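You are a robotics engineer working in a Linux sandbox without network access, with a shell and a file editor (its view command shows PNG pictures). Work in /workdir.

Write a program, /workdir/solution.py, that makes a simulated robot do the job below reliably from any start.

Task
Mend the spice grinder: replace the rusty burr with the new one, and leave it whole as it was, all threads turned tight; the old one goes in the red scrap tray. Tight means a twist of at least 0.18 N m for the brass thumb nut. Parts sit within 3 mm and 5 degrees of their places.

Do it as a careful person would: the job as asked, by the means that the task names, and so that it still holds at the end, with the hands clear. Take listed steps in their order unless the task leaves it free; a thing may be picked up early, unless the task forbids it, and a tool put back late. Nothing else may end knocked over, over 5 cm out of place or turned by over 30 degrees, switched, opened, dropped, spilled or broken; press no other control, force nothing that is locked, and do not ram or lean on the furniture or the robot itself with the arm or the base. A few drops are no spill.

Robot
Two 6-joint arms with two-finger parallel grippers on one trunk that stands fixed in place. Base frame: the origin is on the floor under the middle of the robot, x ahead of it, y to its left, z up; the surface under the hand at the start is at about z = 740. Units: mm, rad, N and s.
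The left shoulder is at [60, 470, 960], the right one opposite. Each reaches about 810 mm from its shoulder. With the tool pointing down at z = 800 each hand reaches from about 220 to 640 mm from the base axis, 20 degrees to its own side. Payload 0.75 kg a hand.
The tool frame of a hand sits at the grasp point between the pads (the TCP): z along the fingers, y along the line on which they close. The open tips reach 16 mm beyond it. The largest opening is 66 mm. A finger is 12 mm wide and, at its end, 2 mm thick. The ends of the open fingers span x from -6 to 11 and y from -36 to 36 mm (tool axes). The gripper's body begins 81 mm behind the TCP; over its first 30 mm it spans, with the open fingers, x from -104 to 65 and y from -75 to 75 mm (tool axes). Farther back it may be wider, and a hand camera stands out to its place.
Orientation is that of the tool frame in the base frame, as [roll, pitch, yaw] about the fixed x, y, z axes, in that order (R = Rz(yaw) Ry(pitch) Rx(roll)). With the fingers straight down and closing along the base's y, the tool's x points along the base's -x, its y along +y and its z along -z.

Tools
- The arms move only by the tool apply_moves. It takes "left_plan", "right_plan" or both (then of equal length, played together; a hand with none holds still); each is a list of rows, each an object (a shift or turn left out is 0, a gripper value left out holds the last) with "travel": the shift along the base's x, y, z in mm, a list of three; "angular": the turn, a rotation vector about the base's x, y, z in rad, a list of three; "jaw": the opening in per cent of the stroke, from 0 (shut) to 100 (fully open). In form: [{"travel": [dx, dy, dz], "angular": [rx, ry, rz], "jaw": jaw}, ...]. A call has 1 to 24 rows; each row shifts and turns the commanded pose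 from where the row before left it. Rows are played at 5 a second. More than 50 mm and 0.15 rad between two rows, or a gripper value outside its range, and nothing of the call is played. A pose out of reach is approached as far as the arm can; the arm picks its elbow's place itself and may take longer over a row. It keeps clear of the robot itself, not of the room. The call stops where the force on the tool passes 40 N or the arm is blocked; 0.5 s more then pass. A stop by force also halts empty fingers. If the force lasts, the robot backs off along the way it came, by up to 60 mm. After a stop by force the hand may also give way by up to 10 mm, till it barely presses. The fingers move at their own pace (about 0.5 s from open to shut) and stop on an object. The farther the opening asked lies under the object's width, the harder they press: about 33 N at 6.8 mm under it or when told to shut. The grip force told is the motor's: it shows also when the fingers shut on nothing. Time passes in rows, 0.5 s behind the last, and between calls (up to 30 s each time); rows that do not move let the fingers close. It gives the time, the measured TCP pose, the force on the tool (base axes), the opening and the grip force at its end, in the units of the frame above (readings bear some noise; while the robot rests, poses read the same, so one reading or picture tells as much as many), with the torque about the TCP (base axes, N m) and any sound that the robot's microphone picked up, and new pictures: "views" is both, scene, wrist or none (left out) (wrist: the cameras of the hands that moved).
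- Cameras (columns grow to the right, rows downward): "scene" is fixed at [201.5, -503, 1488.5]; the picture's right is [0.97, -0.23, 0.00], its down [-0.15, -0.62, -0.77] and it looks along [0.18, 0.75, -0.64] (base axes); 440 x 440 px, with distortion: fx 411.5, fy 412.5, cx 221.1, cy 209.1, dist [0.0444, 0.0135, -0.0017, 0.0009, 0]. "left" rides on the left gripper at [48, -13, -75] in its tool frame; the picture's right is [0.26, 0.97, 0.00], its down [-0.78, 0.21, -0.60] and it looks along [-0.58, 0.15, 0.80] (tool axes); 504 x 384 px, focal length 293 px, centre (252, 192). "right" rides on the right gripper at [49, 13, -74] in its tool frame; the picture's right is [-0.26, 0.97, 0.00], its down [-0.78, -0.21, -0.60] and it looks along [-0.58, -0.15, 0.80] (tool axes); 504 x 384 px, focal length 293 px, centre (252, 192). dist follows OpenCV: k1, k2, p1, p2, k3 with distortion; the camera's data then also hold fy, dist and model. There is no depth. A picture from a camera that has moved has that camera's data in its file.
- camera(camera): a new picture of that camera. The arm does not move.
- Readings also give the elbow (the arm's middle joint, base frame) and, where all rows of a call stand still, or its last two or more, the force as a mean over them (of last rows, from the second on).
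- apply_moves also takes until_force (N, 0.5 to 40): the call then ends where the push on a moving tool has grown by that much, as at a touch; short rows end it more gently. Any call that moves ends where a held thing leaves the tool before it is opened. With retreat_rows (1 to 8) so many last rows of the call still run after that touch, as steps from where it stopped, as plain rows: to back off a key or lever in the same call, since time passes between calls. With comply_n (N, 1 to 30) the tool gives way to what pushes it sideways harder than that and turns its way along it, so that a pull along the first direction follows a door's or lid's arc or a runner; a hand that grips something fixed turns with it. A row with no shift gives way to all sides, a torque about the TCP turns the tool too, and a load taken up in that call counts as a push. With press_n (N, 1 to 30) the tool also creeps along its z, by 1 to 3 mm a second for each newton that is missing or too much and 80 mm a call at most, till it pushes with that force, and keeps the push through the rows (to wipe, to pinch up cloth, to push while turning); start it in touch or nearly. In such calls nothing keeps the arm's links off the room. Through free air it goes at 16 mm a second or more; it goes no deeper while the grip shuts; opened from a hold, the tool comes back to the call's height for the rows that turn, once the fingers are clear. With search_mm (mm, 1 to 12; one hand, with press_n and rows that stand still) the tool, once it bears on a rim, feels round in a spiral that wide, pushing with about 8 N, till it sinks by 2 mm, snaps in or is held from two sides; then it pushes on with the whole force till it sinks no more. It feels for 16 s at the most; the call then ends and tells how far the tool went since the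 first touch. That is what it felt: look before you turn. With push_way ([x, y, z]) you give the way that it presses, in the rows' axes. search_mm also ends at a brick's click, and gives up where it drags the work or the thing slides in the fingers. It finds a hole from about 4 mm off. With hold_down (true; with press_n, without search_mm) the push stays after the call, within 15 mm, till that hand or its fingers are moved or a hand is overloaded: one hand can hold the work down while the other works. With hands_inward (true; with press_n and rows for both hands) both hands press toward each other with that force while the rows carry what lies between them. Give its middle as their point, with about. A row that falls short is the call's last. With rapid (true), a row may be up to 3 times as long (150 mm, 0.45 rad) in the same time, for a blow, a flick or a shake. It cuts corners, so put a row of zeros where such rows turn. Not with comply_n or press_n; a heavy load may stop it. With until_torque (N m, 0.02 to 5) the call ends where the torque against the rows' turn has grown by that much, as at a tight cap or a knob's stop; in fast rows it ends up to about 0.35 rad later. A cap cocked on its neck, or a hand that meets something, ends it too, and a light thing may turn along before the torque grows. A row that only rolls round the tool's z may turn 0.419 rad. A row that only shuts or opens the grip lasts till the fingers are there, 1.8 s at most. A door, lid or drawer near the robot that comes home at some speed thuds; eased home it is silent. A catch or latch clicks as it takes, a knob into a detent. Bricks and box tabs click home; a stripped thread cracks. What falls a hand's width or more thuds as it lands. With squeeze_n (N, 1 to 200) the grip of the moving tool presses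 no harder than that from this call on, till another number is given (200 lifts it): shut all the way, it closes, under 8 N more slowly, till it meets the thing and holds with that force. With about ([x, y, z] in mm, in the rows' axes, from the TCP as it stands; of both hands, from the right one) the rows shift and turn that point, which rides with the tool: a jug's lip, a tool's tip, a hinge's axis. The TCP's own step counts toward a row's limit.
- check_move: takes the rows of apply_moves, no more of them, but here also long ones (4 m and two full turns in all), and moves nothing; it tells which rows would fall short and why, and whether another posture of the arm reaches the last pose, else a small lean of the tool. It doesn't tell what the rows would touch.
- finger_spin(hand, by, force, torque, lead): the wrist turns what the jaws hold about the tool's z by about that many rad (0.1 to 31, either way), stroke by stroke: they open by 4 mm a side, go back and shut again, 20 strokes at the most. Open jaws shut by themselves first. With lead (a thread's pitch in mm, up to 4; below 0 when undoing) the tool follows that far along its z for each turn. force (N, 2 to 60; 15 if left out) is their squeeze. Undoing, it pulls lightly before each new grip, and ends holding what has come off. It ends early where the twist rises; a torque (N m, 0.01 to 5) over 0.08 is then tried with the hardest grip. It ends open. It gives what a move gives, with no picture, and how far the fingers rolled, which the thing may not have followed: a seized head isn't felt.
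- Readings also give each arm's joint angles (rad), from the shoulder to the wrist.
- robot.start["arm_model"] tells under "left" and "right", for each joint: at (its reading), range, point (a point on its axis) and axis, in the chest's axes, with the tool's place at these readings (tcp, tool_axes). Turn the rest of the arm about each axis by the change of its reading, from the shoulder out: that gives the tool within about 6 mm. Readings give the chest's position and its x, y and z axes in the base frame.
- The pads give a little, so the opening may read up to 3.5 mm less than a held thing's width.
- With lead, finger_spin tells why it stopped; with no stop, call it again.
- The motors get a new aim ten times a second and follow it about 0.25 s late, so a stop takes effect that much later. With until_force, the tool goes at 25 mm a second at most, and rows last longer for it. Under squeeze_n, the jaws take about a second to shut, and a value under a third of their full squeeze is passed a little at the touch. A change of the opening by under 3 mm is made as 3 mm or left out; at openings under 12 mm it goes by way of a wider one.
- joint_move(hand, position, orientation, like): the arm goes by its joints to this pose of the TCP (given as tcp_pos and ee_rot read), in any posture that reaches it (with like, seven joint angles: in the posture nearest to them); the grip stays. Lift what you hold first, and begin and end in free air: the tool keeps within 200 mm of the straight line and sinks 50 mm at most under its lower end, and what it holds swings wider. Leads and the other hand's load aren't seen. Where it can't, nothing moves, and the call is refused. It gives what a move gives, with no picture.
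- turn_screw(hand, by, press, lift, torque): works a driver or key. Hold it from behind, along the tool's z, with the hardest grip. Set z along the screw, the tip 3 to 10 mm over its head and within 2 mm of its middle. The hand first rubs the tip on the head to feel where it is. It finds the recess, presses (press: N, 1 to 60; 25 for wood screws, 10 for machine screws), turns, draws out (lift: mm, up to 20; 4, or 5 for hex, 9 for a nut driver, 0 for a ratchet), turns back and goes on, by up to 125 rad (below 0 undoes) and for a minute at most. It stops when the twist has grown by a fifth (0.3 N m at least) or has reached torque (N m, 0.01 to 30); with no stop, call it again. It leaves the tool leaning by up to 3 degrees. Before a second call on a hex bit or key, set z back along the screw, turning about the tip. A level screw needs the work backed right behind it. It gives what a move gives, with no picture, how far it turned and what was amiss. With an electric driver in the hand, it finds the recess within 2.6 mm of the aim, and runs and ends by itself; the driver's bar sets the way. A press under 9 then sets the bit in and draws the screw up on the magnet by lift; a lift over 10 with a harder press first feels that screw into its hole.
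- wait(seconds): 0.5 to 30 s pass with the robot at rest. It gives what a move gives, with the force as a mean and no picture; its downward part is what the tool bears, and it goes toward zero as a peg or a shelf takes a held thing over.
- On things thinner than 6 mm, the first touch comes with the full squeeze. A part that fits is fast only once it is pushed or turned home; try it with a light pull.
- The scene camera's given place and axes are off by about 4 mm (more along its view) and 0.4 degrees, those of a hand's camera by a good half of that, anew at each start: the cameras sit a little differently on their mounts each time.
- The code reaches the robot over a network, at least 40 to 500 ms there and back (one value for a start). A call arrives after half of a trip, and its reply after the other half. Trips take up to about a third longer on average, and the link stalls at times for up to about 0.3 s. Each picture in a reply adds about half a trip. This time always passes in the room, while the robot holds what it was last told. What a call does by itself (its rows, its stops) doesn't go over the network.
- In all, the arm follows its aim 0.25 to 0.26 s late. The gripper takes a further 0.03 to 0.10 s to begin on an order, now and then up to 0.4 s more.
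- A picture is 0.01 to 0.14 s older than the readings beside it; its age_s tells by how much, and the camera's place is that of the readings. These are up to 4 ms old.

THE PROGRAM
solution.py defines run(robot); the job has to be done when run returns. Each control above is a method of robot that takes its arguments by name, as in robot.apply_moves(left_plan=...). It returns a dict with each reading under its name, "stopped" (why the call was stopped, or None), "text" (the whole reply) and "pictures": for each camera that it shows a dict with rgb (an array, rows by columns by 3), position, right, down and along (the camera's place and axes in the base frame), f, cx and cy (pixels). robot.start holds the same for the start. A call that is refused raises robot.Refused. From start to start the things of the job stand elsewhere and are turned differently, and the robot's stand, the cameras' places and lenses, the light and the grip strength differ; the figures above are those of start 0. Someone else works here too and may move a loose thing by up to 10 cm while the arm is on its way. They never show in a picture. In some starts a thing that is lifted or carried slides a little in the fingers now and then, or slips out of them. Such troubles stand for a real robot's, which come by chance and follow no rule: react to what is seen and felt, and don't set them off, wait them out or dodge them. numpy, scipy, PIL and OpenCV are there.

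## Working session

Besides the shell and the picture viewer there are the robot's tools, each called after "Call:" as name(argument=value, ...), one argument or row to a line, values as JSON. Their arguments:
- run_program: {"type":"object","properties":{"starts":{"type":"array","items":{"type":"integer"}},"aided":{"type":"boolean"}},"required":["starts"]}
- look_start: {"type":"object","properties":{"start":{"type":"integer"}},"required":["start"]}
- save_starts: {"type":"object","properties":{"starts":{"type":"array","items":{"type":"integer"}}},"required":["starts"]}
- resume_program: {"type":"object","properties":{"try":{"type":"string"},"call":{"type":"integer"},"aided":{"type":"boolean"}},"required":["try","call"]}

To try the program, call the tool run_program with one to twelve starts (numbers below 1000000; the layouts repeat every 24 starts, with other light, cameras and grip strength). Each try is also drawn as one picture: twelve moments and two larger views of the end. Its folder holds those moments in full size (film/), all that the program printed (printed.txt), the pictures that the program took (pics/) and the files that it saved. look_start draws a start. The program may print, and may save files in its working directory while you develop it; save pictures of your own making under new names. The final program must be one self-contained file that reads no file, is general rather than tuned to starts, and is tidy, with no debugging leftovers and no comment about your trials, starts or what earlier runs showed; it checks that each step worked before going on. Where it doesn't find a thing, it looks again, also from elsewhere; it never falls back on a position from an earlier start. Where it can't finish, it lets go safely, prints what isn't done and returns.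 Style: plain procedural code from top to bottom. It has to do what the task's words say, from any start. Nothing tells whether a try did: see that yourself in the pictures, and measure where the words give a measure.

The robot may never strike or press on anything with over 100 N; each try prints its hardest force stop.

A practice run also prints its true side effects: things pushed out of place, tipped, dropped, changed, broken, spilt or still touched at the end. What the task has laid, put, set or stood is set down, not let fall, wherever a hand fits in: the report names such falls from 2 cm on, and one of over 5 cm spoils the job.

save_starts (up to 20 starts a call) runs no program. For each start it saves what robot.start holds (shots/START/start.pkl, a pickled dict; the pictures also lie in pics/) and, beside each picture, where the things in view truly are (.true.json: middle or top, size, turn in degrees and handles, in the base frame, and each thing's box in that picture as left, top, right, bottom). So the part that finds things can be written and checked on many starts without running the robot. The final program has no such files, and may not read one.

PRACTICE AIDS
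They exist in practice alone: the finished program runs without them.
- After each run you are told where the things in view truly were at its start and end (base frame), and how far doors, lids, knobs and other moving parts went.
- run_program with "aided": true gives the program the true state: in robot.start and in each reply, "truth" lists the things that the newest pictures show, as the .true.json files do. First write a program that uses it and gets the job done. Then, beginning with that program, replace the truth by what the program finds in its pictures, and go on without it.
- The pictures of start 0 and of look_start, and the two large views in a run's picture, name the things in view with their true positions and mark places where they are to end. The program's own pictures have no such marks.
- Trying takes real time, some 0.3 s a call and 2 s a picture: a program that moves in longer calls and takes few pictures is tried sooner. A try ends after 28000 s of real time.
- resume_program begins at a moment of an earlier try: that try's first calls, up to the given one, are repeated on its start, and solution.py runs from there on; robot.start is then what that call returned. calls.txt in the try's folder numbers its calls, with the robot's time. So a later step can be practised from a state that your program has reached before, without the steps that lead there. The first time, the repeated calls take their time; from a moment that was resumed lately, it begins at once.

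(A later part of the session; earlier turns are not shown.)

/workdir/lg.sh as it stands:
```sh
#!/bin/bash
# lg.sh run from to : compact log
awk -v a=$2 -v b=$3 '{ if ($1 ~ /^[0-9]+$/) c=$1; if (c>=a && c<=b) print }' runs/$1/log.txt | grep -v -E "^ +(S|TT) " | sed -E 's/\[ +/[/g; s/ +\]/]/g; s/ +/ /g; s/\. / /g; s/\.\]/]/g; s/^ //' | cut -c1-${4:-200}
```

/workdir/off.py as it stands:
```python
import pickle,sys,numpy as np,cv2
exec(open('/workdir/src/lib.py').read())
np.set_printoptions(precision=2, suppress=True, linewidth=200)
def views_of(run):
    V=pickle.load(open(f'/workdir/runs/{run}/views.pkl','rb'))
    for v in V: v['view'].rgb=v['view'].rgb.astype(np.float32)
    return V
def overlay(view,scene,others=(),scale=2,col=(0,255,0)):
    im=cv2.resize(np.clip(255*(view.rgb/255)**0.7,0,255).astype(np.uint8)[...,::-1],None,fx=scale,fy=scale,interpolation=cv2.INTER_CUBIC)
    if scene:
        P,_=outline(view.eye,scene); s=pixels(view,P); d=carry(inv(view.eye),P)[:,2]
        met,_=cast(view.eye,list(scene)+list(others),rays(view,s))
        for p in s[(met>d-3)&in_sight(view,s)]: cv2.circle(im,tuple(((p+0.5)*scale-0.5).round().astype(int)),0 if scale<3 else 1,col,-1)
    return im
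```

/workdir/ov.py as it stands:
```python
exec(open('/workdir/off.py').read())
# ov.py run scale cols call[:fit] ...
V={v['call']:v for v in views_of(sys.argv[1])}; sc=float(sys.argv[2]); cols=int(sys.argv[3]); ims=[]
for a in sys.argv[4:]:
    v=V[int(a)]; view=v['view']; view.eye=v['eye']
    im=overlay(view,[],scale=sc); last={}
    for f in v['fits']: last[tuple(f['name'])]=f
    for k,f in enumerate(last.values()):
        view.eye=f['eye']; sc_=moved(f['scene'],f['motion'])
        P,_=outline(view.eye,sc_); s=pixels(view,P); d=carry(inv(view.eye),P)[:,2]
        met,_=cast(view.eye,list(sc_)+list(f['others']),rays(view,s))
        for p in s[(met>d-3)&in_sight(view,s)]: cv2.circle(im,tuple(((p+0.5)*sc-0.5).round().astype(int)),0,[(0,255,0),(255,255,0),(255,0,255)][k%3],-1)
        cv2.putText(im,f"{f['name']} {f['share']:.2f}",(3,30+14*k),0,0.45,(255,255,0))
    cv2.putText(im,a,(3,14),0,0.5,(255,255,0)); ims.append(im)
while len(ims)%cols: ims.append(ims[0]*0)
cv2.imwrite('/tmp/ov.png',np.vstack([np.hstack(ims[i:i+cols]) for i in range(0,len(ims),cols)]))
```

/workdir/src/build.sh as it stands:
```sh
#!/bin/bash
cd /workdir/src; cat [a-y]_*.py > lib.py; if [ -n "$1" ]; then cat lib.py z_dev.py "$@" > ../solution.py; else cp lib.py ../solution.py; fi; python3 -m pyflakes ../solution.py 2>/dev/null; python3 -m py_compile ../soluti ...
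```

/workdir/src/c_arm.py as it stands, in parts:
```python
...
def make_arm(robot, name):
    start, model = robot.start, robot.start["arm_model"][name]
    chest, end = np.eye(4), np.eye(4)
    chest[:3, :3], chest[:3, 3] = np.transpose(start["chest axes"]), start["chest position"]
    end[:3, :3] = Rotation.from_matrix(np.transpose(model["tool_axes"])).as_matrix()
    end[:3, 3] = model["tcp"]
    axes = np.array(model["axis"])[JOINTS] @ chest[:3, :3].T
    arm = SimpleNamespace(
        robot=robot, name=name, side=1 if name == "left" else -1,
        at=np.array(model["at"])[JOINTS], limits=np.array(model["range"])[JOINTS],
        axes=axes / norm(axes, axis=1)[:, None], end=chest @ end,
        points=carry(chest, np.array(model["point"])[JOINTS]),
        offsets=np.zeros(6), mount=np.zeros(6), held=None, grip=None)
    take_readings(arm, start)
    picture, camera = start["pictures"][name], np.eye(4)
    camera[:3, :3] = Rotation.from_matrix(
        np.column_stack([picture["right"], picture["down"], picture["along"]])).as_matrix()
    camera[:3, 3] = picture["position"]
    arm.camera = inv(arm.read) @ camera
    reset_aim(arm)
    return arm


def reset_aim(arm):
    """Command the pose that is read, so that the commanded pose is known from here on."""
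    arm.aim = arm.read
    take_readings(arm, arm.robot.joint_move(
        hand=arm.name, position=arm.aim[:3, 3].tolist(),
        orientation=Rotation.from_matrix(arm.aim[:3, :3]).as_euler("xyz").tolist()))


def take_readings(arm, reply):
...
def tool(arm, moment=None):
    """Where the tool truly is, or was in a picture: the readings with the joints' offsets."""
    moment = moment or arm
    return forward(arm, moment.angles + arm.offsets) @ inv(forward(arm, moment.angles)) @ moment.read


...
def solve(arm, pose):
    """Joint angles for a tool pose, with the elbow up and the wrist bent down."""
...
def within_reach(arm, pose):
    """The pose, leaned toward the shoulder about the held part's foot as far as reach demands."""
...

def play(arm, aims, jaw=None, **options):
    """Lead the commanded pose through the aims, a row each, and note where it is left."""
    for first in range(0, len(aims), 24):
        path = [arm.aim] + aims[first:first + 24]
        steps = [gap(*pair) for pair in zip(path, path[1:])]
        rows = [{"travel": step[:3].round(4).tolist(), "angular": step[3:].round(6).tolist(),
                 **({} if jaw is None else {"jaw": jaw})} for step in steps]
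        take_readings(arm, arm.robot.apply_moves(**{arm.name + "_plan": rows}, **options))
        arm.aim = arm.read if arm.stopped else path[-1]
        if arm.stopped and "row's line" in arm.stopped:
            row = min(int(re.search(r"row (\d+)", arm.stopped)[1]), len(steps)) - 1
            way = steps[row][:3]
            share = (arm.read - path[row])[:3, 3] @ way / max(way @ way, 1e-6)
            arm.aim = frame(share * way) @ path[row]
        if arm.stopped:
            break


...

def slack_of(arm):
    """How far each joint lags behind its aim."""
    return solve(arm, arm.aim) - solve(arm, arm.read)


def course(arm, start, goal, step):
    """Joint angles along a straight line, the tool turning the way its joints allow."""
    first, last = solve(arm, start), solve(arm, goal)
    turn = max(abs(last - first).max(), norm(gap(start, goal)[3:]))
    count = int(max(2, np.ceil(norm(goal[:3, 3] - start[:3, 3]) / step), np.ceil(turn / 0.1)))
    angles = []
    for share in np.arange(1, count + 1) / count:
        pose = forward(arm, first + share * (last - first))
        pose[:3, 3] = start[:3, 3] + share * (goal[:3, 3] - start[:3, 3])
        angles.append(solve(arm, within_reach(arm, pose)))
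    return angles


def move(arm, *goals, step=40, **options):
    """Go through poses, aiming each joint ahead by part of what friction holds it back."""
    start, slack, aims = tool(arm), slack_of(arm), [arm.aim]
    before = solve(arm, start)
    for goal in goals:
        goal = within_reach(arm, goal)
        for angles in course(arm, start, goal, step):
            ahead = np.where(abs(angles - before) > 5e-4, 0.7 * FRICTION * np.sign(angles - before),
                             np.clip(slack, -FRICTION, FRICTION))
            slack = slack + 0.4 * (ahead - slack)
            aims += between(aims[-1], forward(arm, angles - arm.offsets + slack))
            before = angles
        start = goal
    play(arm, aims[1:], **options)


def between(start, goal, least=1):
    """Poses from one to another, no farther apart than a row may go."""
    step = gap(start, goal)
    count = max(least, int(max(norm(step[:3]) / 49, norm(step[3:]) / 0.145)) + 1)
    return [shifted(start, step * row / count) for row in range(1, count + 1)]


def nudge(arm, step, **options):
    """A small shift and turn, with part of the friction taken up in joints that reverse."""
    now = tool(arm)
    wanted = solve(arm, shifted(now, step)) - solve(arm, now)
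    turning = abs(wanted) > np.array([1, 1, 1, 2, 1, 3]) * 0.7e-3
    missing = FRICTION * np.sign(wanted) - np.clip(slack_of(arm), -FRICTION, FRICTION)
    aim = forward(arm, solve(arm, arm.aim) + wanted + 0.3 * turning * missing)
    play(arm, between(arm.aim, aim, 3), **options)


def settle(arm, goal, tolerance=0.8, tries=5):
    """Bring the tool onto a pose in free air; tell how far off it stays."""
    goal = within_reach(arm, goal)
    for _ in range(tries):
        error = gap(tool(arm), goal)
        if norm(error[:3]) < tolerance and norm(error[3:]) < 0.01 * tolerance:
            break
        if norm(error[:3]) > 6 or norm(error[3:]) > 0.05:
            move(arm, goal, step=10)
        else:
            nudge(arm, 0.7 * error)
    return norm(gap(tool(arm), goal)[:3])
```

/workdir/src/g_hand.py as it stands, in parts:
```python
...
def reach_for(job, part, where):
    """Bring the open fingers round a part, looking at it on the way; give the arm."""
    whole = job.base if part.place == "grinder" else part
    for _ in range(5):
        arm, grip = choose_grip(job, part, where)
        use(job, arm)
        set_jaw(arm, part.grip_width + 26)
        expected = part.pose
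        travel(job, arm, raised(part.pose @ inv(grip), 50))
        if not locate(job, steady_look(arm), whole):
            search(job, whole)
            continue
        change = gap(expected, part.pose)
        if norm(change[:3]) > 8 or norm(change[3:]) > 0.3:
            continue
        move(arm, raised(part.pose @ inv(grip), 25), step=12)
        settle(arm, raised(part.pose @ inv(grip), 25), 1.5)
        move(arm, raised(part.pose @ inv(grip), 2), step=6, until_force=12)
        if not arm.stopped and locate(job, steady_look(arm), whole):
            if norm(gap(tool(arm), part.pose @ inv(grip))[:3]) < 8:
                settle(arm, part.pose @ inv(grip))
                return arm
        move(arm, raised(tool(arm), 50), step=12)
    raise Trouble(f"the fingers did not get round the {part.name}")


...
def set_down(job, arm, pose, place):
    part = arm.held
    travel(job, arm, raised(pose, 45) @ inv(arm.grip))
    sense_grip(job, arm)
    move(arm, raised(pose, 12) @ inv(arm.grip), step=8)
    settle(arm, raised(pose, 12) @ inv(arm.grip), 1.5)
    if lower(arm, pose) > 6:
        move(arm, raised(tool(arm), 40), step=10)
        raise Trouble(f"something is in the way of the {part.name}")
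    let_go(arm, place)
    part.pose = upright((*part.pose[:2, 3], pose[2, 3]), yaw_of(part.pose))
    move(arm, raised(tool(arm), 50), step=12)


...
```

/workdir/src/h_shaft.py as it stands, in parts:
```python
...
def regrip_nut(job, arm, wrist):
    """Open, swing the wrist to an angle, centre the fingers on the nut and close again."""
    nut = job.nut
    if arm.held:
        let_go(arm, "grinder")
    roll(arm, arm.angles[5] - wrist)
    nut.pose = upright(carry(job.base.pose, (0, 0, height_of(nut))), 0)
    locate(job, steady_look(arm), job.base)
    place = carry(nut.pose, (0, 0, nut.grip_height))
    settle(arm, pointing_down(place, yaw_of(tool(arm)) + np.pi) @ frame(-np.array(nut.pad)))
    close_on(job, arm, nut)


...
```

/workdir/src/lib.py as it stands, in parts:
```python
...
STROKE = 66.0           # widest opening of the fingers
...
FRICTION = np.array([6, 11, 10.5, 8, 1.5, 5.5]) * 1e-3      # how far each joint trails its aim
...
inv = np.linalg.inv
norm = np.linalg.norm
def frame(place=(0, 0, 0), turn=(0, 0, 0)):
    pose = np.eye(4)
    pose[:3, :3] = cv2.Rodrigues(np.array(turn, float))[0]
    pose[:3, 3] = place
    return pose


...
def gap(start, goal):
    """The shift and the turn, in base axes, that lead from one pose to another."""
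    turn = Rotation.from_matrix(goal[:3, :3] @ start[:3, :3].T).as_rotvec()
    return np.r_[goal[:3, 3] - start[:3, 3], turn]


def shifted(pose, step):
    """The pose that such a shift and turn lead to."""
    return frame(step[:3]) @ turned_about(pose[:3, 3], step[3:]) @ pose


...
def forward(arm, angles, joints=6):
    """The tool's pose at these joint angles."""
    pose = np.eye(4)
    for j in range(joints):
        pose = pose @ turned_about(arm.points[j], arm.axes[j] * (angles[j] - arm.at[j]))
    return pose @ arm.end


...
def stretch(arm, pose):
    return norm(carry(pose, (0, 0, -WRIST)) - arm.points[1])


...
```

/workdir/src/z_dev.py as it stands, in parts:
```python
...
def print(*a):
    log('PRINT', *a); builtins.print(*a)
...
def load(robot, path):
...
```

Call:
run_program(
  starts=[0,1,7],
)

```text
start 0: the program ran to its end; ended at 310 s after 117 calls; force stops 0; side effects: none; picture: runs/018_start0/film.png
truly, at the start (base frame, mm): spice grinder base middle [362.0, 90.0, 838.0], turned -132.0 degrees; new burr middle [557.0, 253.0, 758.0], turned 128.0 degrees; copper hopper middle [362.0, 90.0, 876.0], turned -132.0 degrees; grinder crank middle [333.0, 58.0, 933.0], turned -132.0 degrees; brass thumb nut middle [362.0, 90.0, 934.0], turned -132.0 degrees; rusty burr middle [362.0, 90.0, 858.0], turned -132.0 degrees; scrap top [544.0, 2.0, 744.0], turned 86.0 degrees; red scrap tray middle [544.0, 2.0, 755.0], turned 86.0 degrees
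truly, at the end (base frame, mm): spice grinder base middle [362.0, 90.0, 838.0], turned -132.0 degrees; new burr middle [557.0, 253.0, 758.0], turned 128.0 degrees; copper hopper middle [362.0, 90.0, 876.0], turned -132.0 degrees; grinder crank middle [333.0, 58.0, 933.0], turned -132.0 degrees; brass thumb nut middle [362.0, 90.0, 934.0], turned -132.0 degrees; rusty burr middle [362.0, 90.0, 858.0], turned -132.0 degrees; scrap top [544.0, 2.0, 744.0], turned 86.0 degrees; leaflet middle [796.0, 234.0, 873.0], turned -81.0 degrees

start 1: the program ran to its end; ended at 339 s after 117 calls; force stops 0; side effects: none; picture: runs/018_start1/film.png
truly, at the start (base frame, mm): spice grinder base middle [425.0, 40.0, 838.0], turned -70.0 degrees; new burr middle [347.0, -268.0, 758.0], turned -156.0 degrees; copper hopper middle [425.0, 40.0, 876.0], turned -70.0 degrees; grinder crank middle [440.0, -1.0, 933.0], turned -70.0 degrees; brass thumb nut middle [425.0, 40.0, 934.0], turned -70.0 degrees; rusty burr middle [425.0, 40.0, 858.0], turned -70.0 degrees; scrap top [527.0, -164.0, 744.0], turned 147.0 degrees; red scrap tray middle [527.0, -164.0, 755.0], turned 147.0 degrees
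truly, at the end (base frame, mm): spice grinder base middle [425.0, 40.0, 838.0], turned -70.0 degrees; new burr middle [347.0, -268.0, 758.0], turned -156.0 degrees; copper hopper middle [425.0, 40.0, 876.0], turned -70.0 degrees; grinder crank middle [440.0, -1.0, 933.0], turned -70.0 degrees; brass thumb nut middle [425.0, 40.0, 934.0], turned -70.0 degrees; rusty burr middle [425.0, 40.0, 858.0], turned -70.0 degrees; scrap top [527.0, -164.0, 744.0], turned 147.0 degrees

start 7: the program ran to its end; ended at 303 s after 117 calls; force stops 0; side effects: none; picture: runs/018_start7/film.png
truly, at the start (base frame, mm): spice grinder base middle [417.0, 158.0, 838.0], turned -62.0 degrees; new burr middle [307.0, 6.0, 758.0], turned 9.0 degrees; copper hopper middle [417.0, 158.0, 876.0], turned -62.0 degrees; grinder crank middle [438.0, 119.0, 933.0], turned -62.0 degrees; brass thumb nut middle [417.0, 158.0, 934.0], turned -62.0 degrees; rusty burr middle [417.0, 158.0, 858.0], turned -62.0 degrees; scrap top [384.0, -110.0, 744.0], turned -153.0 degrees; red scrap tray middle [384.0, -110.0, 755.0], turned -153.0 degrees
truly, at the end (base frame, mm): spice grinder base middle [417.0, 158.0, 838.0], turned -62.0 degrees; new burr middle [307.0, 6.0, 758.0], turned 9.0 degrees; copper hopper middle [417.0, 158.0, 876.0], turned -62.0 degrees; grinder crank middle [438.0, 119.0, 933.0], turned -62.0 degrees; brass thumb nut middle [417.0, 158.0, 934.0], turned -62.0 degrees; rusty burr middle [417.0, 158.0, 858.0], turned -62.0 degrees; scrap top [384.0, -110.0, 744.0], turned -153.0 degrees; leaflet middle [692.0, 191.0, 873.0], turned -95.0 degrees
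```

```bash
cd /workdir && cat > /tmp/t2.py <<'E'
exec(open('/workdir/off.py').read())
np.set_printoptions(precision=1)
def jac(arm,q):
    P=forward(arm,q); return np.array([gap(P,forward(arm,q+e*1e-5))*1e5 for e in np.eye(6)]).T
for s in (0,1,7):
    arm,D=pickle.load(open(f'runs/018_start{s}/data.pkl','rb'))
    blocks=[]; 
    for d in D:
        if d['tag']=='rest': blocks.append([])
        blocks[-1].append(d)
    for B in blocks:
        sl=np.array([d['aim']-d['q'] for d in B])*1e3
        tau=np.array([jac(arm,d['q']).T@np.r_[d['F']/1e3,d['M']] for d in B])
        tags=np.array([d['tag'] for d in B])
        print(s,'stretch',round(stretch(arm,B[0]['read'])))
        st=tags=='step'
        print('   step mid',(sl[st].max(0)+sl[st].min(0))/2,'half',(sl[st].max(0)-sl[st].min(0))/2)
        K=[np.polyfit(sl[:,j]/1e3,tau[:,j],1) for j in range(6)]
        print('   K',np.array([k[0] for k in K]),'zero at',np.array([-1e3*k[1]/k[0] for k in K]),'res mrad',np.array([np.std(tau[:,j]-np.polyval(K[j],sl[:,j]/1e3))/abs(K[j][0])*1e3 for j in range(6)]))
        for t in ('dither1','dither2'):
            m=tags==t
            if m.any():
                J=jac(arm,B[0]['q']); e=(sl[m]-sl[m].mean(0))/1e3@J.T
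                print('  ',t,m.sum(),'mean',sl[m].mean(0),'sd',sl[m].std(0),'xyz sd',e.std(0)[:3])
E
python3 /tmp/t2.py
```

```text
0 stretch 436
   step mid [  0.4 -15.7 -11.1   0.1  -0.9  -3. ] half [ 7.5 14.4 12.4  6.4  3.9  9.6]
   K [-12.  -23.4 -47.5 -11.5   4.8  -0.8] zero at [ -1.4 -16.4  -9.3  -0.9  23.5  -4.6] res mrad [17.6 12.6  6.3  7.8 47.8 26. ]
   dither1 7 mean [ -0.9 -17.7  -7.    0.2  -0.3   1.5] sd [1.4 2.4 4.  1.2 2.8 2.8] xyz sd [0.8 0.5 0.8]
   dither2 7 mean [  1.9 -19.7  -5.4  -0.   -0.9   2.6] sd [0.8 2.3 3.8 2.1 2.2 1.3] xyz sd [1.  0.6 0.7]
0 stretch 535
   step mid [  1.5 -26.2  -1.5   1.4  -6.2   1.1] half [ 6.7 14.9 10.6  4.9  6.5  6.2]
   K [ -4.2 -32.7 -47.8  10.  -35.   -0.3] zero at [ 11.1 -24.1  -1.4   0.6  -6.5   0.6] res mrad [57.6 11.1  9.4  9.   7.8 73.9]
   dither1 7 mean [  1.3 -24.5  -1.7   1.1  -6.6   0.9] sd [1.2 2.1 2.7 1.  2.7 1.4] xyz sd [0.3 0.6 0.9]
   dither2 7 mean [  2.3 -23.9  -5.4   1.1  -5.2   4. ] sd [1.3 2.9 1.9 1.9 3.6 1.8] xyz sd [0.4 0.7 1.1]
0 stretch 592
   step mid [  2.1 -29.1   4.8  -0.1 -12.3   2.1] half [ 7.7 15.1 13.8  5.6 13.5  6. ]
   K [-20.6   7.5  -3.9   9.2 -32.9  -1.9] zero at [ -1.6 -37.1   7.    2.3  -6.5   4.3] res mrad [ 13.   58.7 173.5  10.1  16.9  10.7]
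   dither1 7 mean [  1.8 -26.4  -1.9   0.2  -8.    2.5] sd [ 1.4  4.9 11.6  1.6  6.9  2.1] xyz sd [0.8 1.  3.3]
   dither2 7 mean [  2.4 -28.5  -5.5   0.   -3.8   4.9] sd [ 0.6  3.9 11.8  1.3  8.9  1.4] xyz sd [0.8 0.4 3.4]
1 stretch 436
   step mid [ -0.9 -19.   -7.7   0.1  -0.    0.3] half [ 6.2 14.8 11.   5.2  5.7  7. ]
   K [ -5.5 -29.3 -42.4  -2.8  -5.8  -5. ] zero at [ -1.3 -13.9  -8.1   1.8 -13.2  -1.2] res mrad [28.7  8.   6.9 26.7 32.5  5.3]
   dither1 7 mean [ -1.5 -17.3  -9.4   2.7   2.   -2.2] sd [0.7 0.8 1.2 1.2 2.5 2. ] xyz sd [0.3 0.2 0.4]
   dither2 7 mean [ -0.4 -17.6  -9.   -0.5   0.6   0.3] sd [0.8 0.9 1.2 0.9 2.  2. ] xyz sd [0.5 0.3 0.3]
1 stretch 533
   step mid [ -0.8 -20.8  -9.3   1.3  -0.2   1.8] half [ 5.9 12.8 10.   4.2  5.   8.2]
   K [-28.6 -23.2 -29.1  -1.4 -25.3  -4.2] zero at [  1.4 -18.9  -9.5  14.7   0.1   0.3] res mrad [ 7.7 11.2 11.9 73.4  8.6  5. ]
   dither1 7 mean [ -0.3 -21.6 -10.6   1.3   1.5  -0.5] sd [0.8 2.4 1.4 1.9 2.1 1.5] xyz sd [0.4 0.6 1.4]
   dither2 7 mean [  0.2 -21.5  -9.8  -0.2  -1.2   0.6] sd [0.6 1.2 2.3 2.8 2.3 2.5] xyz sd [0.6 0.7 0.6]
1 stretch 590
   step mid [ -0.1 -23.5 -12.8  -0.1   0.9  -0.4] half [ 5.8 14.9 12.1  4.7  9.5  9.5]
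   K [ -7.    4.6  -5.7  -3.1 -46.4  -3.9] zero at [ -5.1 -20.9 -20.6  -3.7   0.3  -0.2] res mrad [ 42.8  96.9 104.7  35.1   9.7   6.9]
   dither1 7 mean [ -0.5 -19.7 -19.6  -0.2   2.3  -1.3] sd [0.4 3.2 4.7 1.8 5.3 1.6] xyz sd [0.5 0.2 1.8]
   dither2 7 mean [ -0.2 -16.2 -25.6  -0.2   5.7  -1.3] sd [0.4 1.7 4.8 1.1 4.3 2.5] xyz sd [0.5 0.3 1.3]
7 stretch 437
   step mid [ -0.4 -14.9 -11.4  -0.7   1.1   1.1] half [10.3 14.4 14.5  6.3  6.5 11.2]
   K [-15.9 -23.2 -35.4   3.1 -16.   -2.2] zero at [ -1.2 -16.9 -13.    0.7  -6.    2.1] res mrad [11.9  8.5  7.6 28.6 11.6 11.2]
   dither1 7 mean [ -1.8 -15.6 -11.3   0.1   0.3   0. ] sd [1.3 1.6 1.4 2.2 4.  2. ] xyz sd [1.1 0.5 0.8]
   dither2 7 mean [ -0.2 -18.3  -7.4   0.1  -1.7  -0.4] sd [1.5 1.9 2.6 1.3 3.4 1.4] xyz sd [1.2 0.7 0.4]
7 stretch 534
   step mid [  0.7 -19.6 -11.1   0.6  -0.3  -1.6] half [ 8.4 15.9  9.6  4.5  7.7  6.5]
   K [-11.2 -17.6 -27.3  -6.4 -20.4  -2.4] zero at [-0.5 -9.5 -4.3  0.4  1.8 -2.2] res mrad [18.2 19.7 17.  13.3 13.6  9.3]
   dither1 7 mean [ -0.9 -18.8  -9.8   2.2  -3.3  -1.8] sd [0.9 3.2 4.5 2.1 4.  2. ] xyz sd [0.5 0.7 1.7]
   dither2 7 mean [ -1.2 -19.5  -7.6   2.6  -5.   -2.5] sd [1.3 2.4 2.1 1.4 2.8 2.2] xyz sd [0.5 0.6 0.7]
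7 stretch 590
   step mid [ -2.6 -17.7 -11.3   2.5  -2.3  -2.8] half [ 7.7 19.5 16.6  4.8 11.3  7.3]
   K [-16.3 -21.   12.2  -8.4 -28.2  -2.2] zero at [  0.9 -13.7 -23.3   5.1   2.   -3.5] res mrad [18.6 18.  38.2 13.  12.6 12.7]
   dither1 7 mean [ -3.2 -20.5 -19.4   3.1   2.2  -4.7] sd [1.  3.2 7.5 2.1 6.9 2.6] xyz sd [0.3 0.5 1.1]
   dither2 7 mean [ -1.  -15.3 -26.9   2.6   4.9  -1.9] sd [ 1.2  3.6 14.   0.8  7.5  2.8] xyz sd [1.  0.8 2.7]
```

```bash
cd /workdir/src && python3 - <<'E'
s=open('c_arm.py').read()
s=s.replace("offsets=np.zeros(6), mount=np.zeros(6), held=None, grip=None)","offsets=np.zeros(6), mount=np.zeros(6), slack=np.zeros(6), held=None, grip=None)")
a=s.index('def play'); b=s.index('def course')
s=s[:a]+'''def lag_of(arm):
    """How far gravity and friction keep each joint from its aim."""
    return solve(arm, arm.aim) - solve(arm, arm.read)


def play(arm, aims, jaw=None, **options):
    """Lead the commanded pose through the aims, a row each, and note where it is left."""
    for first in range(0, len(aims), 24):
        path, lag = [arm.aim] + aims[first:first + 24], lag_of(arm)
        rows = [{"travel": step[:3].round(4).tolist(), "angular": step[3:].round(6).tolist(),
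                 **({} if jaw is None else {"jaw": jaw})} for step in map(gap, path, path[1:])]
        take_readings(arm, arm.robot.apply_moves(**{arm.name + "_plan": rows}, **options))
        arm.aim = path[-1]
        if arm.stopped or "press_n" in options:
            kept = "measured" not in (arm.stopped or "")
            arm.aim, arm.slack = forward(arm, solve(arm, arm.read) + kept * lag), np.zeros(6)
            break


def set_jaw(arm, width, **options):
    play(arm, [arm.aim] * 2, min(100.0, 100 * width / STROKE), **options)


'''+s[b:]
a=s.index('def move'); b=s.index('def between')
s=s[:a]+'''def move(arm, *goals, step=40, **options):
    """Go through poses, aiming each joint ahead by part of what friction holds it back."""
    start, sag, aims = tool(arm), lag_of(arm) - arm.slack, [arm.aim]
    before = solve(arm, start)
    for goal in goals:
        goal = within_reach(arm, goal)
        for angles in course(arm, start, goal, step):
            ahead = 0.7 * FRICTION * np.sign(angles - before)
            arm.slack = arm.slack + 0.4 * (abs(angles - before) > 1e-3) * (ahead - arm.slack)
            aims += between(aims[-1], forward(arm, angles - arm.offsets + sag + arm.slack))
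            before = angles
        start = goal
    play(arm, aims[1:], **options)


'''+s[b:]
a=s.index('def nudge'); b=s.index('def settle')
s=s[:a]+'''def nudge(arm, step, **options):
    """A small shift and turn, with part of the friction taken up in joints that reverse."""
    now, lag, slack = tool(arm), lag_of(arm), arm.slack
    wanted = solve(arm, shifted(now, step)) - solve(arm, now)
    turning = abs(wanted) > np.array([1, 1, 1, 2, 1, 3]) * 0.7e-3
    ahead = wanted + 0.3 * turning * (FRICTION * np.sign(wanted) - slack)
    play(arm, between(arm.aim, forward(arm, solve(arm, arm.aim) + ahead), 3), **options)
    arm.slack = np.clip(slack + lag_of(arm) - lag, -FRICTION, FRICTION)


'''+s[b:]
a=s.index('def settle')
s=s[:a]+'''def settle(arm, goal, tolerance=0.8, tries=5):
    """Bring the tool onto a pose in free air, minding its height less than the rest."""
    goal = within_reach(arm, goal)
    for _ in range(tries):
        error = gap(tool(arm), goal)
        if norm(error * (1, 1, 0.4, 50, 50, 25)) < tolerance:
            break
        if norm(error[:3]) > 6 or norm(error[3:]) > 0.05:
            move(arm, goal, step=10)
        else:
            nudge(arm, 0.7 * error)


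'''
open('c_arm.py','w').write(s)
s=open('h_shaft.py').read()
s=s.replace('''        arm.aim = arm.read
''','').replace('0.6, 7)','0.8, 7)')
s=s.replace('''frame(-np.array(nut.pad)))
''','''frame(-np.array(nut.pad)), 1.3)
''')
open('h_shaft.py','w').write(s)
s=open('g_hand.py').read()
s=s.replace('settle(arm, part.pose @ inv(grip))','settle(arm, part.pose @ inv(grip), 1.1)').replace("25), 1.5)","25), 2.5)").replace("inv(arm.grip), 1.5)","inv(arm.grip), 2)")
open('g_hand.py','w').write(s)
s=open('z_dev.py').read()
s=s.replace("slack_of","lag_of")
open('z_dev.py','w').write(s)
E
./build.sh x2.py
```

```text
(no output)
```

Call:
run_program(
  starts=[0,1,3,10],
  aided=true,
)

```text
start 0: the program ran to its end; ended at 268 s after 148 calls; force stops 0; side effects: none; picture: runs/019_start0/film.png
truly, at the start (base frame, mm): spice grinder base middle [362.0, 90.0, 838.0], turned -132.0 degrees; new burr middle [557.0, 253.0, 758.0], turned 128.0 degrees; copper hopper middle [362.0, 90.0, 876.0], turned -132.0 degrees; grinder crank middle [333.0, 58.0, 933.0], turned -132.0 degrees; brass thumb nut middle [362.0, 90.0, 934.0], turned -132.0 degrees; rusty burr middle [362.0, 90.0, 858.0], turned -132.0 degrees; scrap top [544.0, 2.0, 744.0], turned 86.0 degrees; red scrap tray middle [544.0, 2.0, 755.0], turned 86.0 degrees
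truly, at the end (base frame, mm): spice grinder base middle [362.0, 90.0, 838.0], turned -132.0 degrees; new burr middle [557.0, 253.0, 758.0], turned 128.0 degrees; copper hopper middle [362.0, 90.0, 876.0], turned -132.0 degrees; grinder crank middle [331.0, 56.0, 930.0], turned -132.0 degrees; brass thumb nut middle [419.0, 247.0, 750.0], turned -31.0 degrees; rusty burr middle [362.0, 90.0, 858.0], turned -132.0 degrees; scrap top [544.0, 2.0, 744.0], turned 86.0 degrees; red scrap tray middle [544.0, 2.0, 755.0], turned 86.0 degrees; leaflet middle [796.0, 234.0, 873.0], turned -81.0 degrees
EXC 148 Trouble('the left arm was stopped on its way')

start 1: the program ran to its end; ended at 748 s after 384 calls; force stops 0; side effects: none; picture: runs/019_start1/film.png
truly, at the start (base frame, mm): spice grinder base middle [425.0, 40.0, 838.0], turned -70.0 degrees; new burr middle [347.0, -268.0, 758.0], turned -156.0 degrees; copper hopper middle [425.0, 40.0, 876.0], turned -70.0 degrees; grinder crank middle [440.0, -1.0, 933.0], turned -70.0 degrees; brass thumb nut middle [425.0, 40.0, 934.0], turned -70.0 degrees; rusty burr middle [425.0, 40.0, 858.0], turned -70.0 degrees; scrap top [527.0, -164.0, 744.0], turned 147.0 degrees; red scrap tray middle [527.0, -164.0, 755.0], turned 147.0 degrees
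truly, at the end (base frame, mm): spice grinder base middle [425.0, 40.0, 838.0], turned -70.0 degrees; new burr middle [347.0, -268.0, 758.0], turned -156.0 degrees; copper hopper middle [425.0, 40.0, 876.0], turned -70.0 degrees; grinder crank middle [522.0, 392.0, 761.0], turned -9.0 degrees; brass thumb nut middle [387.0, 204.0, 750.0], turned 46.0 degrees; rusty burr middle [425.0, 40.0, 858.0], turned -70.0 degrees; scrap top [527.0, -164.0, 744.0], turned 147.0 degrees; red scrap tray middle [527.0, -164.0, 755.0], turned 147.0 degrees
EXC 384 Trouble('the fingers did not get round the rusty burr')

start 3: the program ran to its end; ended at 257 s after 149 calls; force stops 0; side effects: none; picture: runs/019_start3/film.png
truly, at the start (base frame, mm): spice grinder base middle [445.0, 246.0, 838.0], turned -122.0 degrees; new burr middle [630.0, 54.0, 758.0], turned -82.0 degrees; copper hopper middle [445.0, 246.0, 876.0], turned -122.0 degrees; grinder crank middle [422.0, 209.0, 933.0], turned -122.0 degrees; brass thumb nut middle [445.0, 246.0, 934.0], turned -122.0 degrees; rusty burr middle [445.0, 246.0, 858.0], turned -122.0 degrees
truly, at the end (base frame, mm): spice grinder base middle [445.0, 246.0, 838.0], turned -122.0 degrees; copper hopper middle [445.0, 246.0, 876.0], turned -122.0 degrees; grinder crank middle [421.0, 207.0, 930.0], turned -122.0 degrees; brass thumb nut middle [467.0, 403.0, 750.0], turned -52.0 degrees; rusty burr middle [445.0, 246.0, 858.0], turned -122.0 degrees; scrap top [570.0, -70.0, 744.0], turned -90.0 degrees; leaflet middle [842.0, 392.0, 873.0], turned -101.0 degrees
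EXC 149 Trouble('the left arm was stopped on its way')

start 10: the program ran to its end; ended at 716 s after 492 calls; force stops 0; side effects: sg nut is still touched; picture: runs/019_start10/film.png
truly, at the start (base frame, mm): spice grinder base middle [418.0, 193.0, 838.0], turned -111.0 degrees; new burr middle [399.0, 55.0, 758.0], turned -125.0 degrees; copper hopper middle [418.0, 193.0, 876.0], turned -111.0 degrees; grinder crank middle [402.0, 152.0, 933.0], turned -111.0 degrees; brass thumb nut middle [418.0, 193.0, 934.0], turned -111.0 degrees; rusty burr middle [418.0, 193.0, 858.0], turned -111.0 degrees; scrap top [520.0, -120.0, 744.0], turned -90.0 degrees; red scrap tray middle [520.0, -120.0, 755.0], turned -90.0 degrees
truly, at the end (base frame, mm): spice grinder base middle [418.0, 193.0, 838.0], turned -111.0 degrees; new burr middle [418.0, 193.0, 858.0], turned -111.0 degrees; copper hopper middle [417.0, 193.0, 876.0], turned -111.0 degrees; grinder crank middle [401.0, 150.0, 930.0], turned -111.0 degrees; brass thumb nut middle [418.0, 193.0, 940.0], turned -94.0 degrees; rusty burr middle [522.0, -120.0, 762.0], turned -151.0 degrees; leaflet middle [766.0, 173.0, 873.0], turned -80.0 degrees; red scrap tray middle [520.0, -120.0, 755.0], turned -90.0 degrees
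```

```bash
cd /workdir && grep "^==" runs/019_start10/log.txt; sed -i 's/| cut -c1/| sed -E "s\/ sl \\[[^]]*\\]\/\/" | cut -c1/' lg.sh; ./lg.sh 019_start10 340 492 | grep -E "slide_on|lower|STOP|TEXT|^T |==|let_go" | grep -v steady | cut -c1-170
```

```text
== bearings: call 69 t 134.7 real 112 cpu 27
== hold thumb nut: call 139 t 247.5 real 244 cpu 31
== put thumb nut: call 153 t 269.7 real 266 cpu 32
== hold crank: call 164 t 283.8 real 277 cpu 33
== put crank: call 178 t 305.9 real 300 cpu 34
== hold hopper: call 190 t 320.1 real 313 cpu 35
== put hopper: call 202 t 341.4 real 335 cpu 35
== hold rusty burr: call 216 t 358.5 real 348 cpu 36
== put rusty burr: call 231 t 381.4 real 373 cpu 37
== hold rusty burr: call 279 t 448.9 real 423 cpu 43
== put rusty burr: call 294 t 467.6 real 441 cpu 43
== hold new burr: call 308 t 488.4 real 455 cpu 44
== on new burr: call 330 t 519.0 real 486 cpu 45
== put new burr: call 336 t 524.6 real 491 cpu 45
== hold hopper: call 352 t 543.4 real 504 cpu 46
== on hopper: call 388 t 590.4 real 561 cpu 47
== put hopper: call 394 t 595.0 real 567 cpu 47
== hold crank: call 408 t 611.6 real 579 cpu 48
== on crank: call 439 t 651.2 real 622 cpu 50
== put crank: call 445 t 655.6 real 627 cpu 50
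== hold thumb nut: call 463 t 678.1 real 644 cpu 50
== on thumb nut: call 490 t 715.2 real 693 cpu 52
T copper hopper [-0.9 0.3 -0.2] yaw -0.5 tilt 0 vs 0.2
== hold hopper: call 352 t 543.4 real 504 cpu 46
T copper hopper [-0.1 0 0.6] yaw -0.5 tilt 1 vs 0.5
356 550.5 l travel/slide_on [425.1 196.5 1032.5] q5 0.21 w 20.0 F [-3.3 1.7 -3.2] M [-4 -1 -1] rel [-5.2 1.9 219.5] [0.3 0.2 -0]
T copper hopper [-1 -0.5 -0.1] yaw -0.1 tilt 0 vs 0.3
359 552.7 l slide_on/deliver [425 193 1026] q5 0.21 w 20.0 F [0.7 -0.4 -2] M [1 -1 -1] rel [-2 3.1 212.5] [0.5 -0.3 0]
T copper hopper [-1.3 -0.7 0.6] yaw -0.1 tilt 0 vs 0.1
369 565.4 l slide_on/deliver [419.1 194.9 959.9] q5 0.22 w 20.0 F [0.3 -0.2 -0.7] M [4 2 0] rel [-1.3 -3.2 146.4] [0.3 -0.1 0.1]
T copper hopper [-1 -1 -0.2] yaw 0.0 tilt 0 vs 0.1
386 588.1 l lower/slide_on [421.1 192.1 915.7] q5 0.21 w 20.0 F [0.7 -1 -1.6] M [2 3 -1] rel [1.3 1.1 101.1] [0.7 -0.4 0.1]
387 589.4 l lower/slide_on [421 192.4 913] q5 0.21 w 20.0 F [-1.9 1.3 2.8] M [11 8 4] rel [0.8 0.4 98.4] [0.4 -0.2 -0]
388 590.4 l lower/slide_on [421.5 192 912.8] q5 0.22 w 20.0 F [-3.6 2.5 6.5] M [17 -12 6] rel [0.7 0.8 98.2] [0.2 0 0.3]
== on hopper: call 388 t 590.4 real 561 cpu 47
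T copper hopper [-1.4 -1.1 0.6] yaw -0.2 tilt 0 vs 0.3
391 592.6 l set_jaw/let_go [421.2 192.4 906.9] q5 0.22 w 40.0 F [-2.9 1 0.4] M [3 -3 -1] 
== put hopper: call 394 t 595.0 real 567 cpu 47
T grinder crank [-1.2 0 2.2] yaw 0.0 tilt 0 vs 0.2
== hold crank: call 408 t 611.6 real 579 cpu 48
T grinder crank [-1 -0.3 2] yaw 0.1 tilt 0 vs 0.6
413 621.4 l travel/slide_on [417.7 194.7 982.4] q5 -1.37 w 20.5 F [-1.6 1.4 -2] M [9 -4 1] rel [-2.1 -0.8 222.5] [-1.3 -1.7 0.1]
T grinder crank [0.3 0.1 2.8] yaw 0.1 tilt 3 vs 1.9
416 624.0 l slide_on/deliver [418 192.6 972.6] q5 -1.35 w 20.5 F [-0.2 -0.8 0.3] M [7 -2 -1] rel [-1.6 0 213.5] [0.4 0 -0.2]
T grinder crank [-0.8 0 3.3] yaw 0.1 tilt 0 vs 0.0
426 634.9 l slide_on/deliver [416.2 190.4 962.3] q5 -1.35 w 20.5 F [0.5 -1.2 -0.2] M [9 -2 3] rel [1.3 -0.9 203.3] [0.2 -0.4 0.4]
T grinder crank [-0 0.4 2.6] yaw -0.3 tilt 1 vs 0.3
437 649.1 l lower/slide_on [416.6 190 930.7] q5 -1.36 w 20.5 F [0.4 1.5 0.4] M [5 0 1] rel [1.6 -0 171.5] [0.8 -0.5 -0.4]
438 650.1 l lower/slide_on [416.9 190.7 928] q5 -1.35 w 20.5 F [-1.8 -1 2.4] M [8 -5 -3] rel [0.7 -0.2 168.9] [0.4 -0.2 -0.1]
439 651.2 l lower/slide_on [417 190.7 928] q5 -1.35 w 20.5 F [-2.9 0.9 2.1] M [6 -3 3] rel [0.7 -0.1 168.9] [0.3 -0.2 -0.1]
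== on crank: call 439 t 651.2 real 622 cpu 50
T grinder crank [0 -0.7 2.5] yaw 0.5 tilt 0 vs 0.2
442 653.4 l set_jaw/let_go [416.8 192 924.6] q5 -1.35 w 41.5 F [-2.4 1.1 -0.4] M [3 1 -2] 
== put crank: call 445 t 655.6 real 627 cpu 50
T brass thumb nut [0.9 -1.6 0.3] yaw 138.8 tilt 0 vs 0.2
== hold thumb nut: call 463 t 678.1 real 644 cpu 50
T brass thumb nut [0.8 -0.5 -0.2] yaw 138.9 tilt 1 vs 1.3
467 684.9 l travel/slide_on [420.3 190.3 983.3] q5 -0.32 w 25.2 F [0.5 -0.7 -0.1] M [2 3 0] rel [2.1 2.8 225.1] [1.1 -1.3 -120.3]
T brass thumb nut [0.3 -1.6 -0.1] yaw 138.6 tilt 2 vs 1.5
470 687.4 l slide_on/deliver [417.7 194.9 968.7] q5 -0.33 w 25.2 F [-0.5 -0.5 0] M [1 7 -2] rel [-1.3 -1.2 211.2] [-0.5 -0.2 -120.2]
T brass thumb nut [0.4 -1 0.1] yaw 138.6 tilt 0 vs 0.2
475 692.2 l slide_on/deliver [417.7 193.4 960.6] q5 -0.30 w 25.2 F [0.5 0.6 0.5] M [0 2 2] rel [-0.1 -0.5 203.3] [0.2 -0.4 -119.7]
T brass thumb nut [-0.2 -1.5 0.7] yaw 138.4 tilt 0 vs 0.2
STOP 487 stopped in row 6 (left hand): the force on the tool changed by as much as was asked; the commanded pose now lies on the row's line, as far along as the tool got
487 706.5 l lower/slide_on [418.1 190.9 953.6] q5 -0.31 w 25.2 F [0.3 -0.1 -1.3] M [-6 -1 -2] rel [2.2 0.6 196] [0.8 -0.6 -119.8]
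T brass thumb nut [0.3 -1.9 0.9] yaw 138.3 tilt 1 vs 0.3
STOP 490 stopped in row 2 (left hand): it sank and bears again, or is held from two sides; the commanded pose is now the measured one
TEXT 490 the left tool went since the first touch: [-0.7, 3.2, -6.2]
490 715.2 l slide_on/deliver [417.3 194.1 947.3] q5 -0.31 w 25.2 F [-1.6 -0.1 3.2] M [1 2 -1] rel [-0.6 -0.9 189.7] [1.7 -0.4 -120]
== on thumb nut: call 490 t 715.2 real 693 cpu 52
T brass thumb nut [0.8 -1.3 -0.1] yaw 137.3 tilt 0 vs 1.6
```

```bash
cd /workdir && ./lg.sh 019_start0 135 148 | head -22; ./lg.sh 019_start1 300 384 | grep -v -E "nudge|steady" | head -30
```

```text
136 246.1 l settle/regrip_nut [359.5 87.8 956.8] q5 -2.60 w 46.2 F [0.5 -0.5 0.7] M [3 -3 -4] 
137 247.3 l settle/regrip_nut [358.7 90.3 946.6] q5 -2.60 w 46.2 F [0.4 -0.1 1.3] M [-1 0 -2] 
138 249.1 l set_jaw/close_on [358.5 89.5 945.8] q5 -2.60 w 27.0 F [0.4 -0.9 6] M [-5 13 0] 
139 252.4 l roll/unscrew [359.1 89.5 946] q5 2.59 w 27.0 F [0.5 -0.9 4.8] M [-1 1 -1] rel [0.5 0.4 190.3] [-0.5 -0.4 69.5]
140 254.4 l unscrew/deliver [358.7 90.5 952] q5 2.60 w 26.9 F [-0.6 0.7 0] M [4 1 0] rel [-0 -0.8 196.2] [-1.1 -0.3 70.1]
141 255.4 l steady_look/sense_grip [358.8 90.4 952.1] q5 2.60 w 26.9 F [-0.7 1.6 -0.4] M [5 -4 -4] rel [0 -0.6 196.3] [-1 -0.4 70.1]
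T brass thumb nut [3.2 0.1 -6] yaw 144.0 tilt 0 vs 1.1
fit 142 ['thumb nut'] share 0.63 moved [-1 0.3 7.6] [-0.7 9.5 -1.3]
== hold thumb nut: call 142 t 255.4 real 248 cpu 30
143 257.1 l draw_off/deliver [359.4 91.3 960.1] q5 2.61 w 26.9 F [0.1 -0.5 -2.3] M [-3 1 -4] rel [-1.2 -0.8 204.4] [-0.8 0.4 70.2]
144 258.2 l draw_off/deliver [357.9 89.5 968.6] q5 2.61 w 26.9 F [1.1 -1 -1.7] M [1 -2 3] rel [1.4 -0.3 212.9] [0.1 -0.4 70.4]
145 259.1 l steady_look/sense_grip [357.9 89.4 968.9] q5 2.61 w 26.9 F [0.6 -0.2 -1.7] M [0 -3 5] rel [1.4 -0.3 213.2] [0.1 -0.4 70.4]
T brass thumb nut [3 -0.7 -5.8] yaw 143.8 tilt 1 vs 0.4
fit 146 ['thumb nut'] share 0.76 moved [-0.4 1.1 4.3] [-1.1 -1 -0]
STOP 148 stopped in row 9 (left hand): the held thing left the tool; the commanded pose is now the measured one
TEXT 148 heard: thud
148 267.9 l travel/set_down [416.6 248.4 891.6] q5 -0.02 w 0.0 F [0.9 0.3 0.9] M [1 3 0] 
Traceback (most recent call last):
File "solution.py", line 1340, in dev_run
try: body(Rec(robot))
~~~~^^^^^^^^^^^^
File "solution.py", line 1372, in body
302 598.4 l travel/use [362.4 471.1 1129.6] q5 0.02 w 44.0 F [2.5 -0.1 0.5] M [1 -6 4] 
303 602.5 r travel/survey [239.9 -66.2 1082.7] q5 -0.07 w 65.9 F [1.1 2.9 0.7] M [-1 2 -1] 
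306 606.5 r travel/survey [366.3 -157.7 1090.9] q5 -0.07 w 65.9 F [-1.6 -1.1 -1.4] M [-1 2 -2] 
309 610.2 r travel/survey [456.3 -279.5 1088.5] q5 -0.07 w 65.9 F [-3.2 -0.7 -2.4] M [-4 -5 -1] 
312 614.0 r travel/survey [498.3 -448.4 1087.5] q5 -0.07 w 65.9 F [-3.6 -0.1 -1.6] M [1 1 2] 
315 624.4 r travel/use [363.5 -467.4 1130.7] q5 -0.07 w 65.9 F [1.8 0.8 1.3] M [0 -4 -4] 
316 628.4 l travel/inspect [379.5 97.2 1030.7] q5 0.00 w 44.0 F [2 -1.1 0.7] M [0 0 3] 
fit 318 ['grinder'] share 0.49 moved [1.3 -4.8 -0.5] [-0.3 0 5]
319 632.7 l set_jaw/reach_for [379.2 97.5 1030.8] q5 0.00 w 44.0 F [2.3 -2 0.7] M [2 1 3] 
320 636.3 l travel/reach_for [422.7 39.8 924.3] q5 -0.09 w 44.0 F [2 -1.9 3.4] M [4 7 2] 
fit 322 ['grinder'] share 0.36 moved [-0.3 0.5 -1.2] [0 0.1 0.6]
fit 322 ['grinder'] share 0.08 moved [-3 0.6 0] [0 -0.2 1.8]
323 642.7 l travel/survey [244 65.5 1090.3] q5 0.03 w 44.0 F [1.7 -3.1 1.6] M [-2 -2 -2] 
326 646.4 l travel/survey [365 157.5 1091.7] q5 0.02 w 44.0 F [-0.8 1.8 -2.2] M [-1 -4 5] 
329 650.0 l travel/survey [457.6 278.9 1089.8] q5 0.01 w 44.0 F [-3 2.1 -1.3] M [-1 -1 -1] 
332 653.8 l travel/survey [497.2 445.7 1085.8] q5 0.02 w 44.0 F [-4.1 -0.5 -1.5] M [-1 -6 0] 
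335 658.5 l travel/use [363.6 470.5 1131.5] q5 0.02 w 44.0 F [2.2 0.4 1.1] M [4 -5 3] 
336 662.6 r travel/survey [240.8 -66.9 1084.5] q5 -0.08 w 65.9 F [1.4 3.7 1.5] M [3 1 -6] 
339 666.3 r travel/survey [365.3 -157.8 1090.1] q5 -0.07 w 65.9 F [-1.3 -2.5 -1.7] M [-2 -3 3] 
342 669.9 r travel/survey [455.9 -279.2 1089.5] q5 -0.07 w 65.9 F [-3 -1.4 -2.1] M [-3 -1 6] 
345 673.8 r travel/survey [499.2 -448 1086.4] q5 -0.07 w 65.9 F [-3.5 -0.4 -1.9] M [0 -6 -1] 
348 683.7 r travel/use [361.7 -468.7 1130.9] q5 -0.07 w 65.9 F [1.5 -0.1 0.9] M [3 -4 -2] 
349 687.8 l travel/inspect [380.3 97.4 1031.1] q5 -0.00 w 44.0 F [2.1 -1.9 0.3] M [2 0 4] 
fit 351 ['grinder'] share 0.46 moved [1.8 -4.1 -0.6] [-0.3 0 5.2]
352 692.2 l set_jaw/reach_for [379.9 97.5 1031.2] q5 -0.00 w 44.0 F [1.7 -2.4 0.8] M [3 5 2] 
353 695.8 l travel/reach_for [423.4 39.1 924.4] q5 -0.07 w 44.0 F [0.7 -1.6 2.3] M [5 7 3] 
fit 355 ['grinder'] share 0.34 moved [-0.5 0.8 -0.7] [-0 0.2 0.6]
fit 355 ['grinder'] share 0.11 moved [-4.7 3.6 2] [0.1 0.1 3.8]
356 701.8 l travel/survey [243.7 64.2 1089.1] q5 0.02 w 44.0 F [1 -3.6 0.9] M [-1 1 -2] 
359 705.4 l travel/survey [365.7 157.5 1092.5] q5 0.02 w 44.0 F [-1.4 1 -1.5] M [0 0 1] 
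```

```bash
cd /workdir && ./lg.sh 019_start3 138 149 | grep -v steady | head -14; python3 ov.py 019_start1 1.5 2 318 322 && cp /tmp/ov.png /tmp/a.png; ./lg.sh 019_start10 200 330 | grep -E "^fit" | tr '\n' ';' | sed -E 's/moved[^;]*//g'; python3 ov.py 019_start10 1.5 2 206 314 && python3 -c "
import cv2,numpy as np
cv2.imwrite('/tmp/ov.png',np.vstack([cv2.imread('/tmp/a.png'),cv2.imread('/tmp/ov.png')]))"
```

```text
138 239.2 l nudge/settle [450.6 244.2 950.2] q5 -2.60 w 45.8 F [2.3 -1.2 0.3] M [-1 1 -4] 
139 240.4 l nudge/settle [449.5 245.2 948.4] q5 -2.60 w 45.8 F [2.5 -0.9 0.1] M [1 -1 1] 
140 241.6 l set_jaw/close_on [449 245.5 948.4] q5 -2.60 w 26.6 F [1.5 -1.1 0] M [-12 -4 0] 
141 244.9 l roll/unscrew [448.7 245.8 948.8] q5 2.60 w 26.6 F [2.6 -0.9 0.7] M [1 4 -3] rel [0.6 -0.4 190.3] [-0.2 -0.3 60.6]
142 246.3 l unscrew/deliver [448.4 246.3 954.8] q5 2.61 w 26.6 F [0 0.3 -1.1] M [-1 -2 -4] rel [0.3 -1.2 196.4] [-0.8 -0.2 61]
T brass thumb nut [-4.7 0.3 -0.2] yaw 150.9 tilt 1 vs 0.7
fit 144 ['thumb nut'] share 0.61 moved [-1.1 0.4 1] [0.4 -6.1 0]
== hold thumb nut: call 144 t 247.2 real 224 cpu 28
145 248.6 l draw_off/deliver [448.6 245.9 967.6] q5 2.61 w 26.6 F [0.2 -0.1 -1.7] M [-2 -1 -1] rel [0.5 -0.6 209.1] [-0.4 -0.3 61.1]
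T brass thumb nut [-5 -0.3 -0.3] yaw 150.8 tilt 1 vs 0.4
fit 147 ['thumb nut'] share 0.77 moved [-1.4 0.4 2] [0.5 -4.3 0.1]
STOP 149 stopped in row 5 (left hand): the held thing left the tool; the commanded pose is now the measured one
TEXT 149 heard: thud
149 256.8 l travel/set_down [474.9 411.8 1010.4] q5 -0.02 w 0.0 F [3.2 0 0.4] M [5 5 2] 
fit 206 ['grinder'] share 0.76 ;fit 211 ['grinder'] share 0.71 ;fit 216 ['rusty burr'] share 0.79 ;fit 221 ['rusty burr'] share 0.74 ;fit 224 ['rusty burr'] share 0.79 ;fit 236 ['rusty burr'] share 0.00 ;fit 236 ['rusty burr'] share 0.00 ;fit 265 ['rusty burr'] share 0.43 ;fit 269 ['rusty burr'] share 0.39 ;fit 273 ['rusty burr'] share 0.65 ;fit 279 ['rusty burr'] share 0.79 ;fit 282 ['rusty burr'] share 0.80 ;fit 285 ['scrap tray'] share 0.73 ;fit 288 ['rusty burr'] share 0.80 ;fit 299 ['new burr'] share 0.94 ;fit 304 ['new burr'] share 1.00 ;fit 308 ['new burr'] share 1.00 ;fit 311 ['new burr'] share 0.95 ;fit 314 ['new burr'] share 0.58 ;fit 314 ['grinder'] share 0.74 ;fit 324 ['new burr'] share 0.61 ;fit 324 ['grinder'] share 0.78 ;fit 328 ['new burr'] share 0.59 ;fit 328 ['grinder'] share 0.82 ;
```

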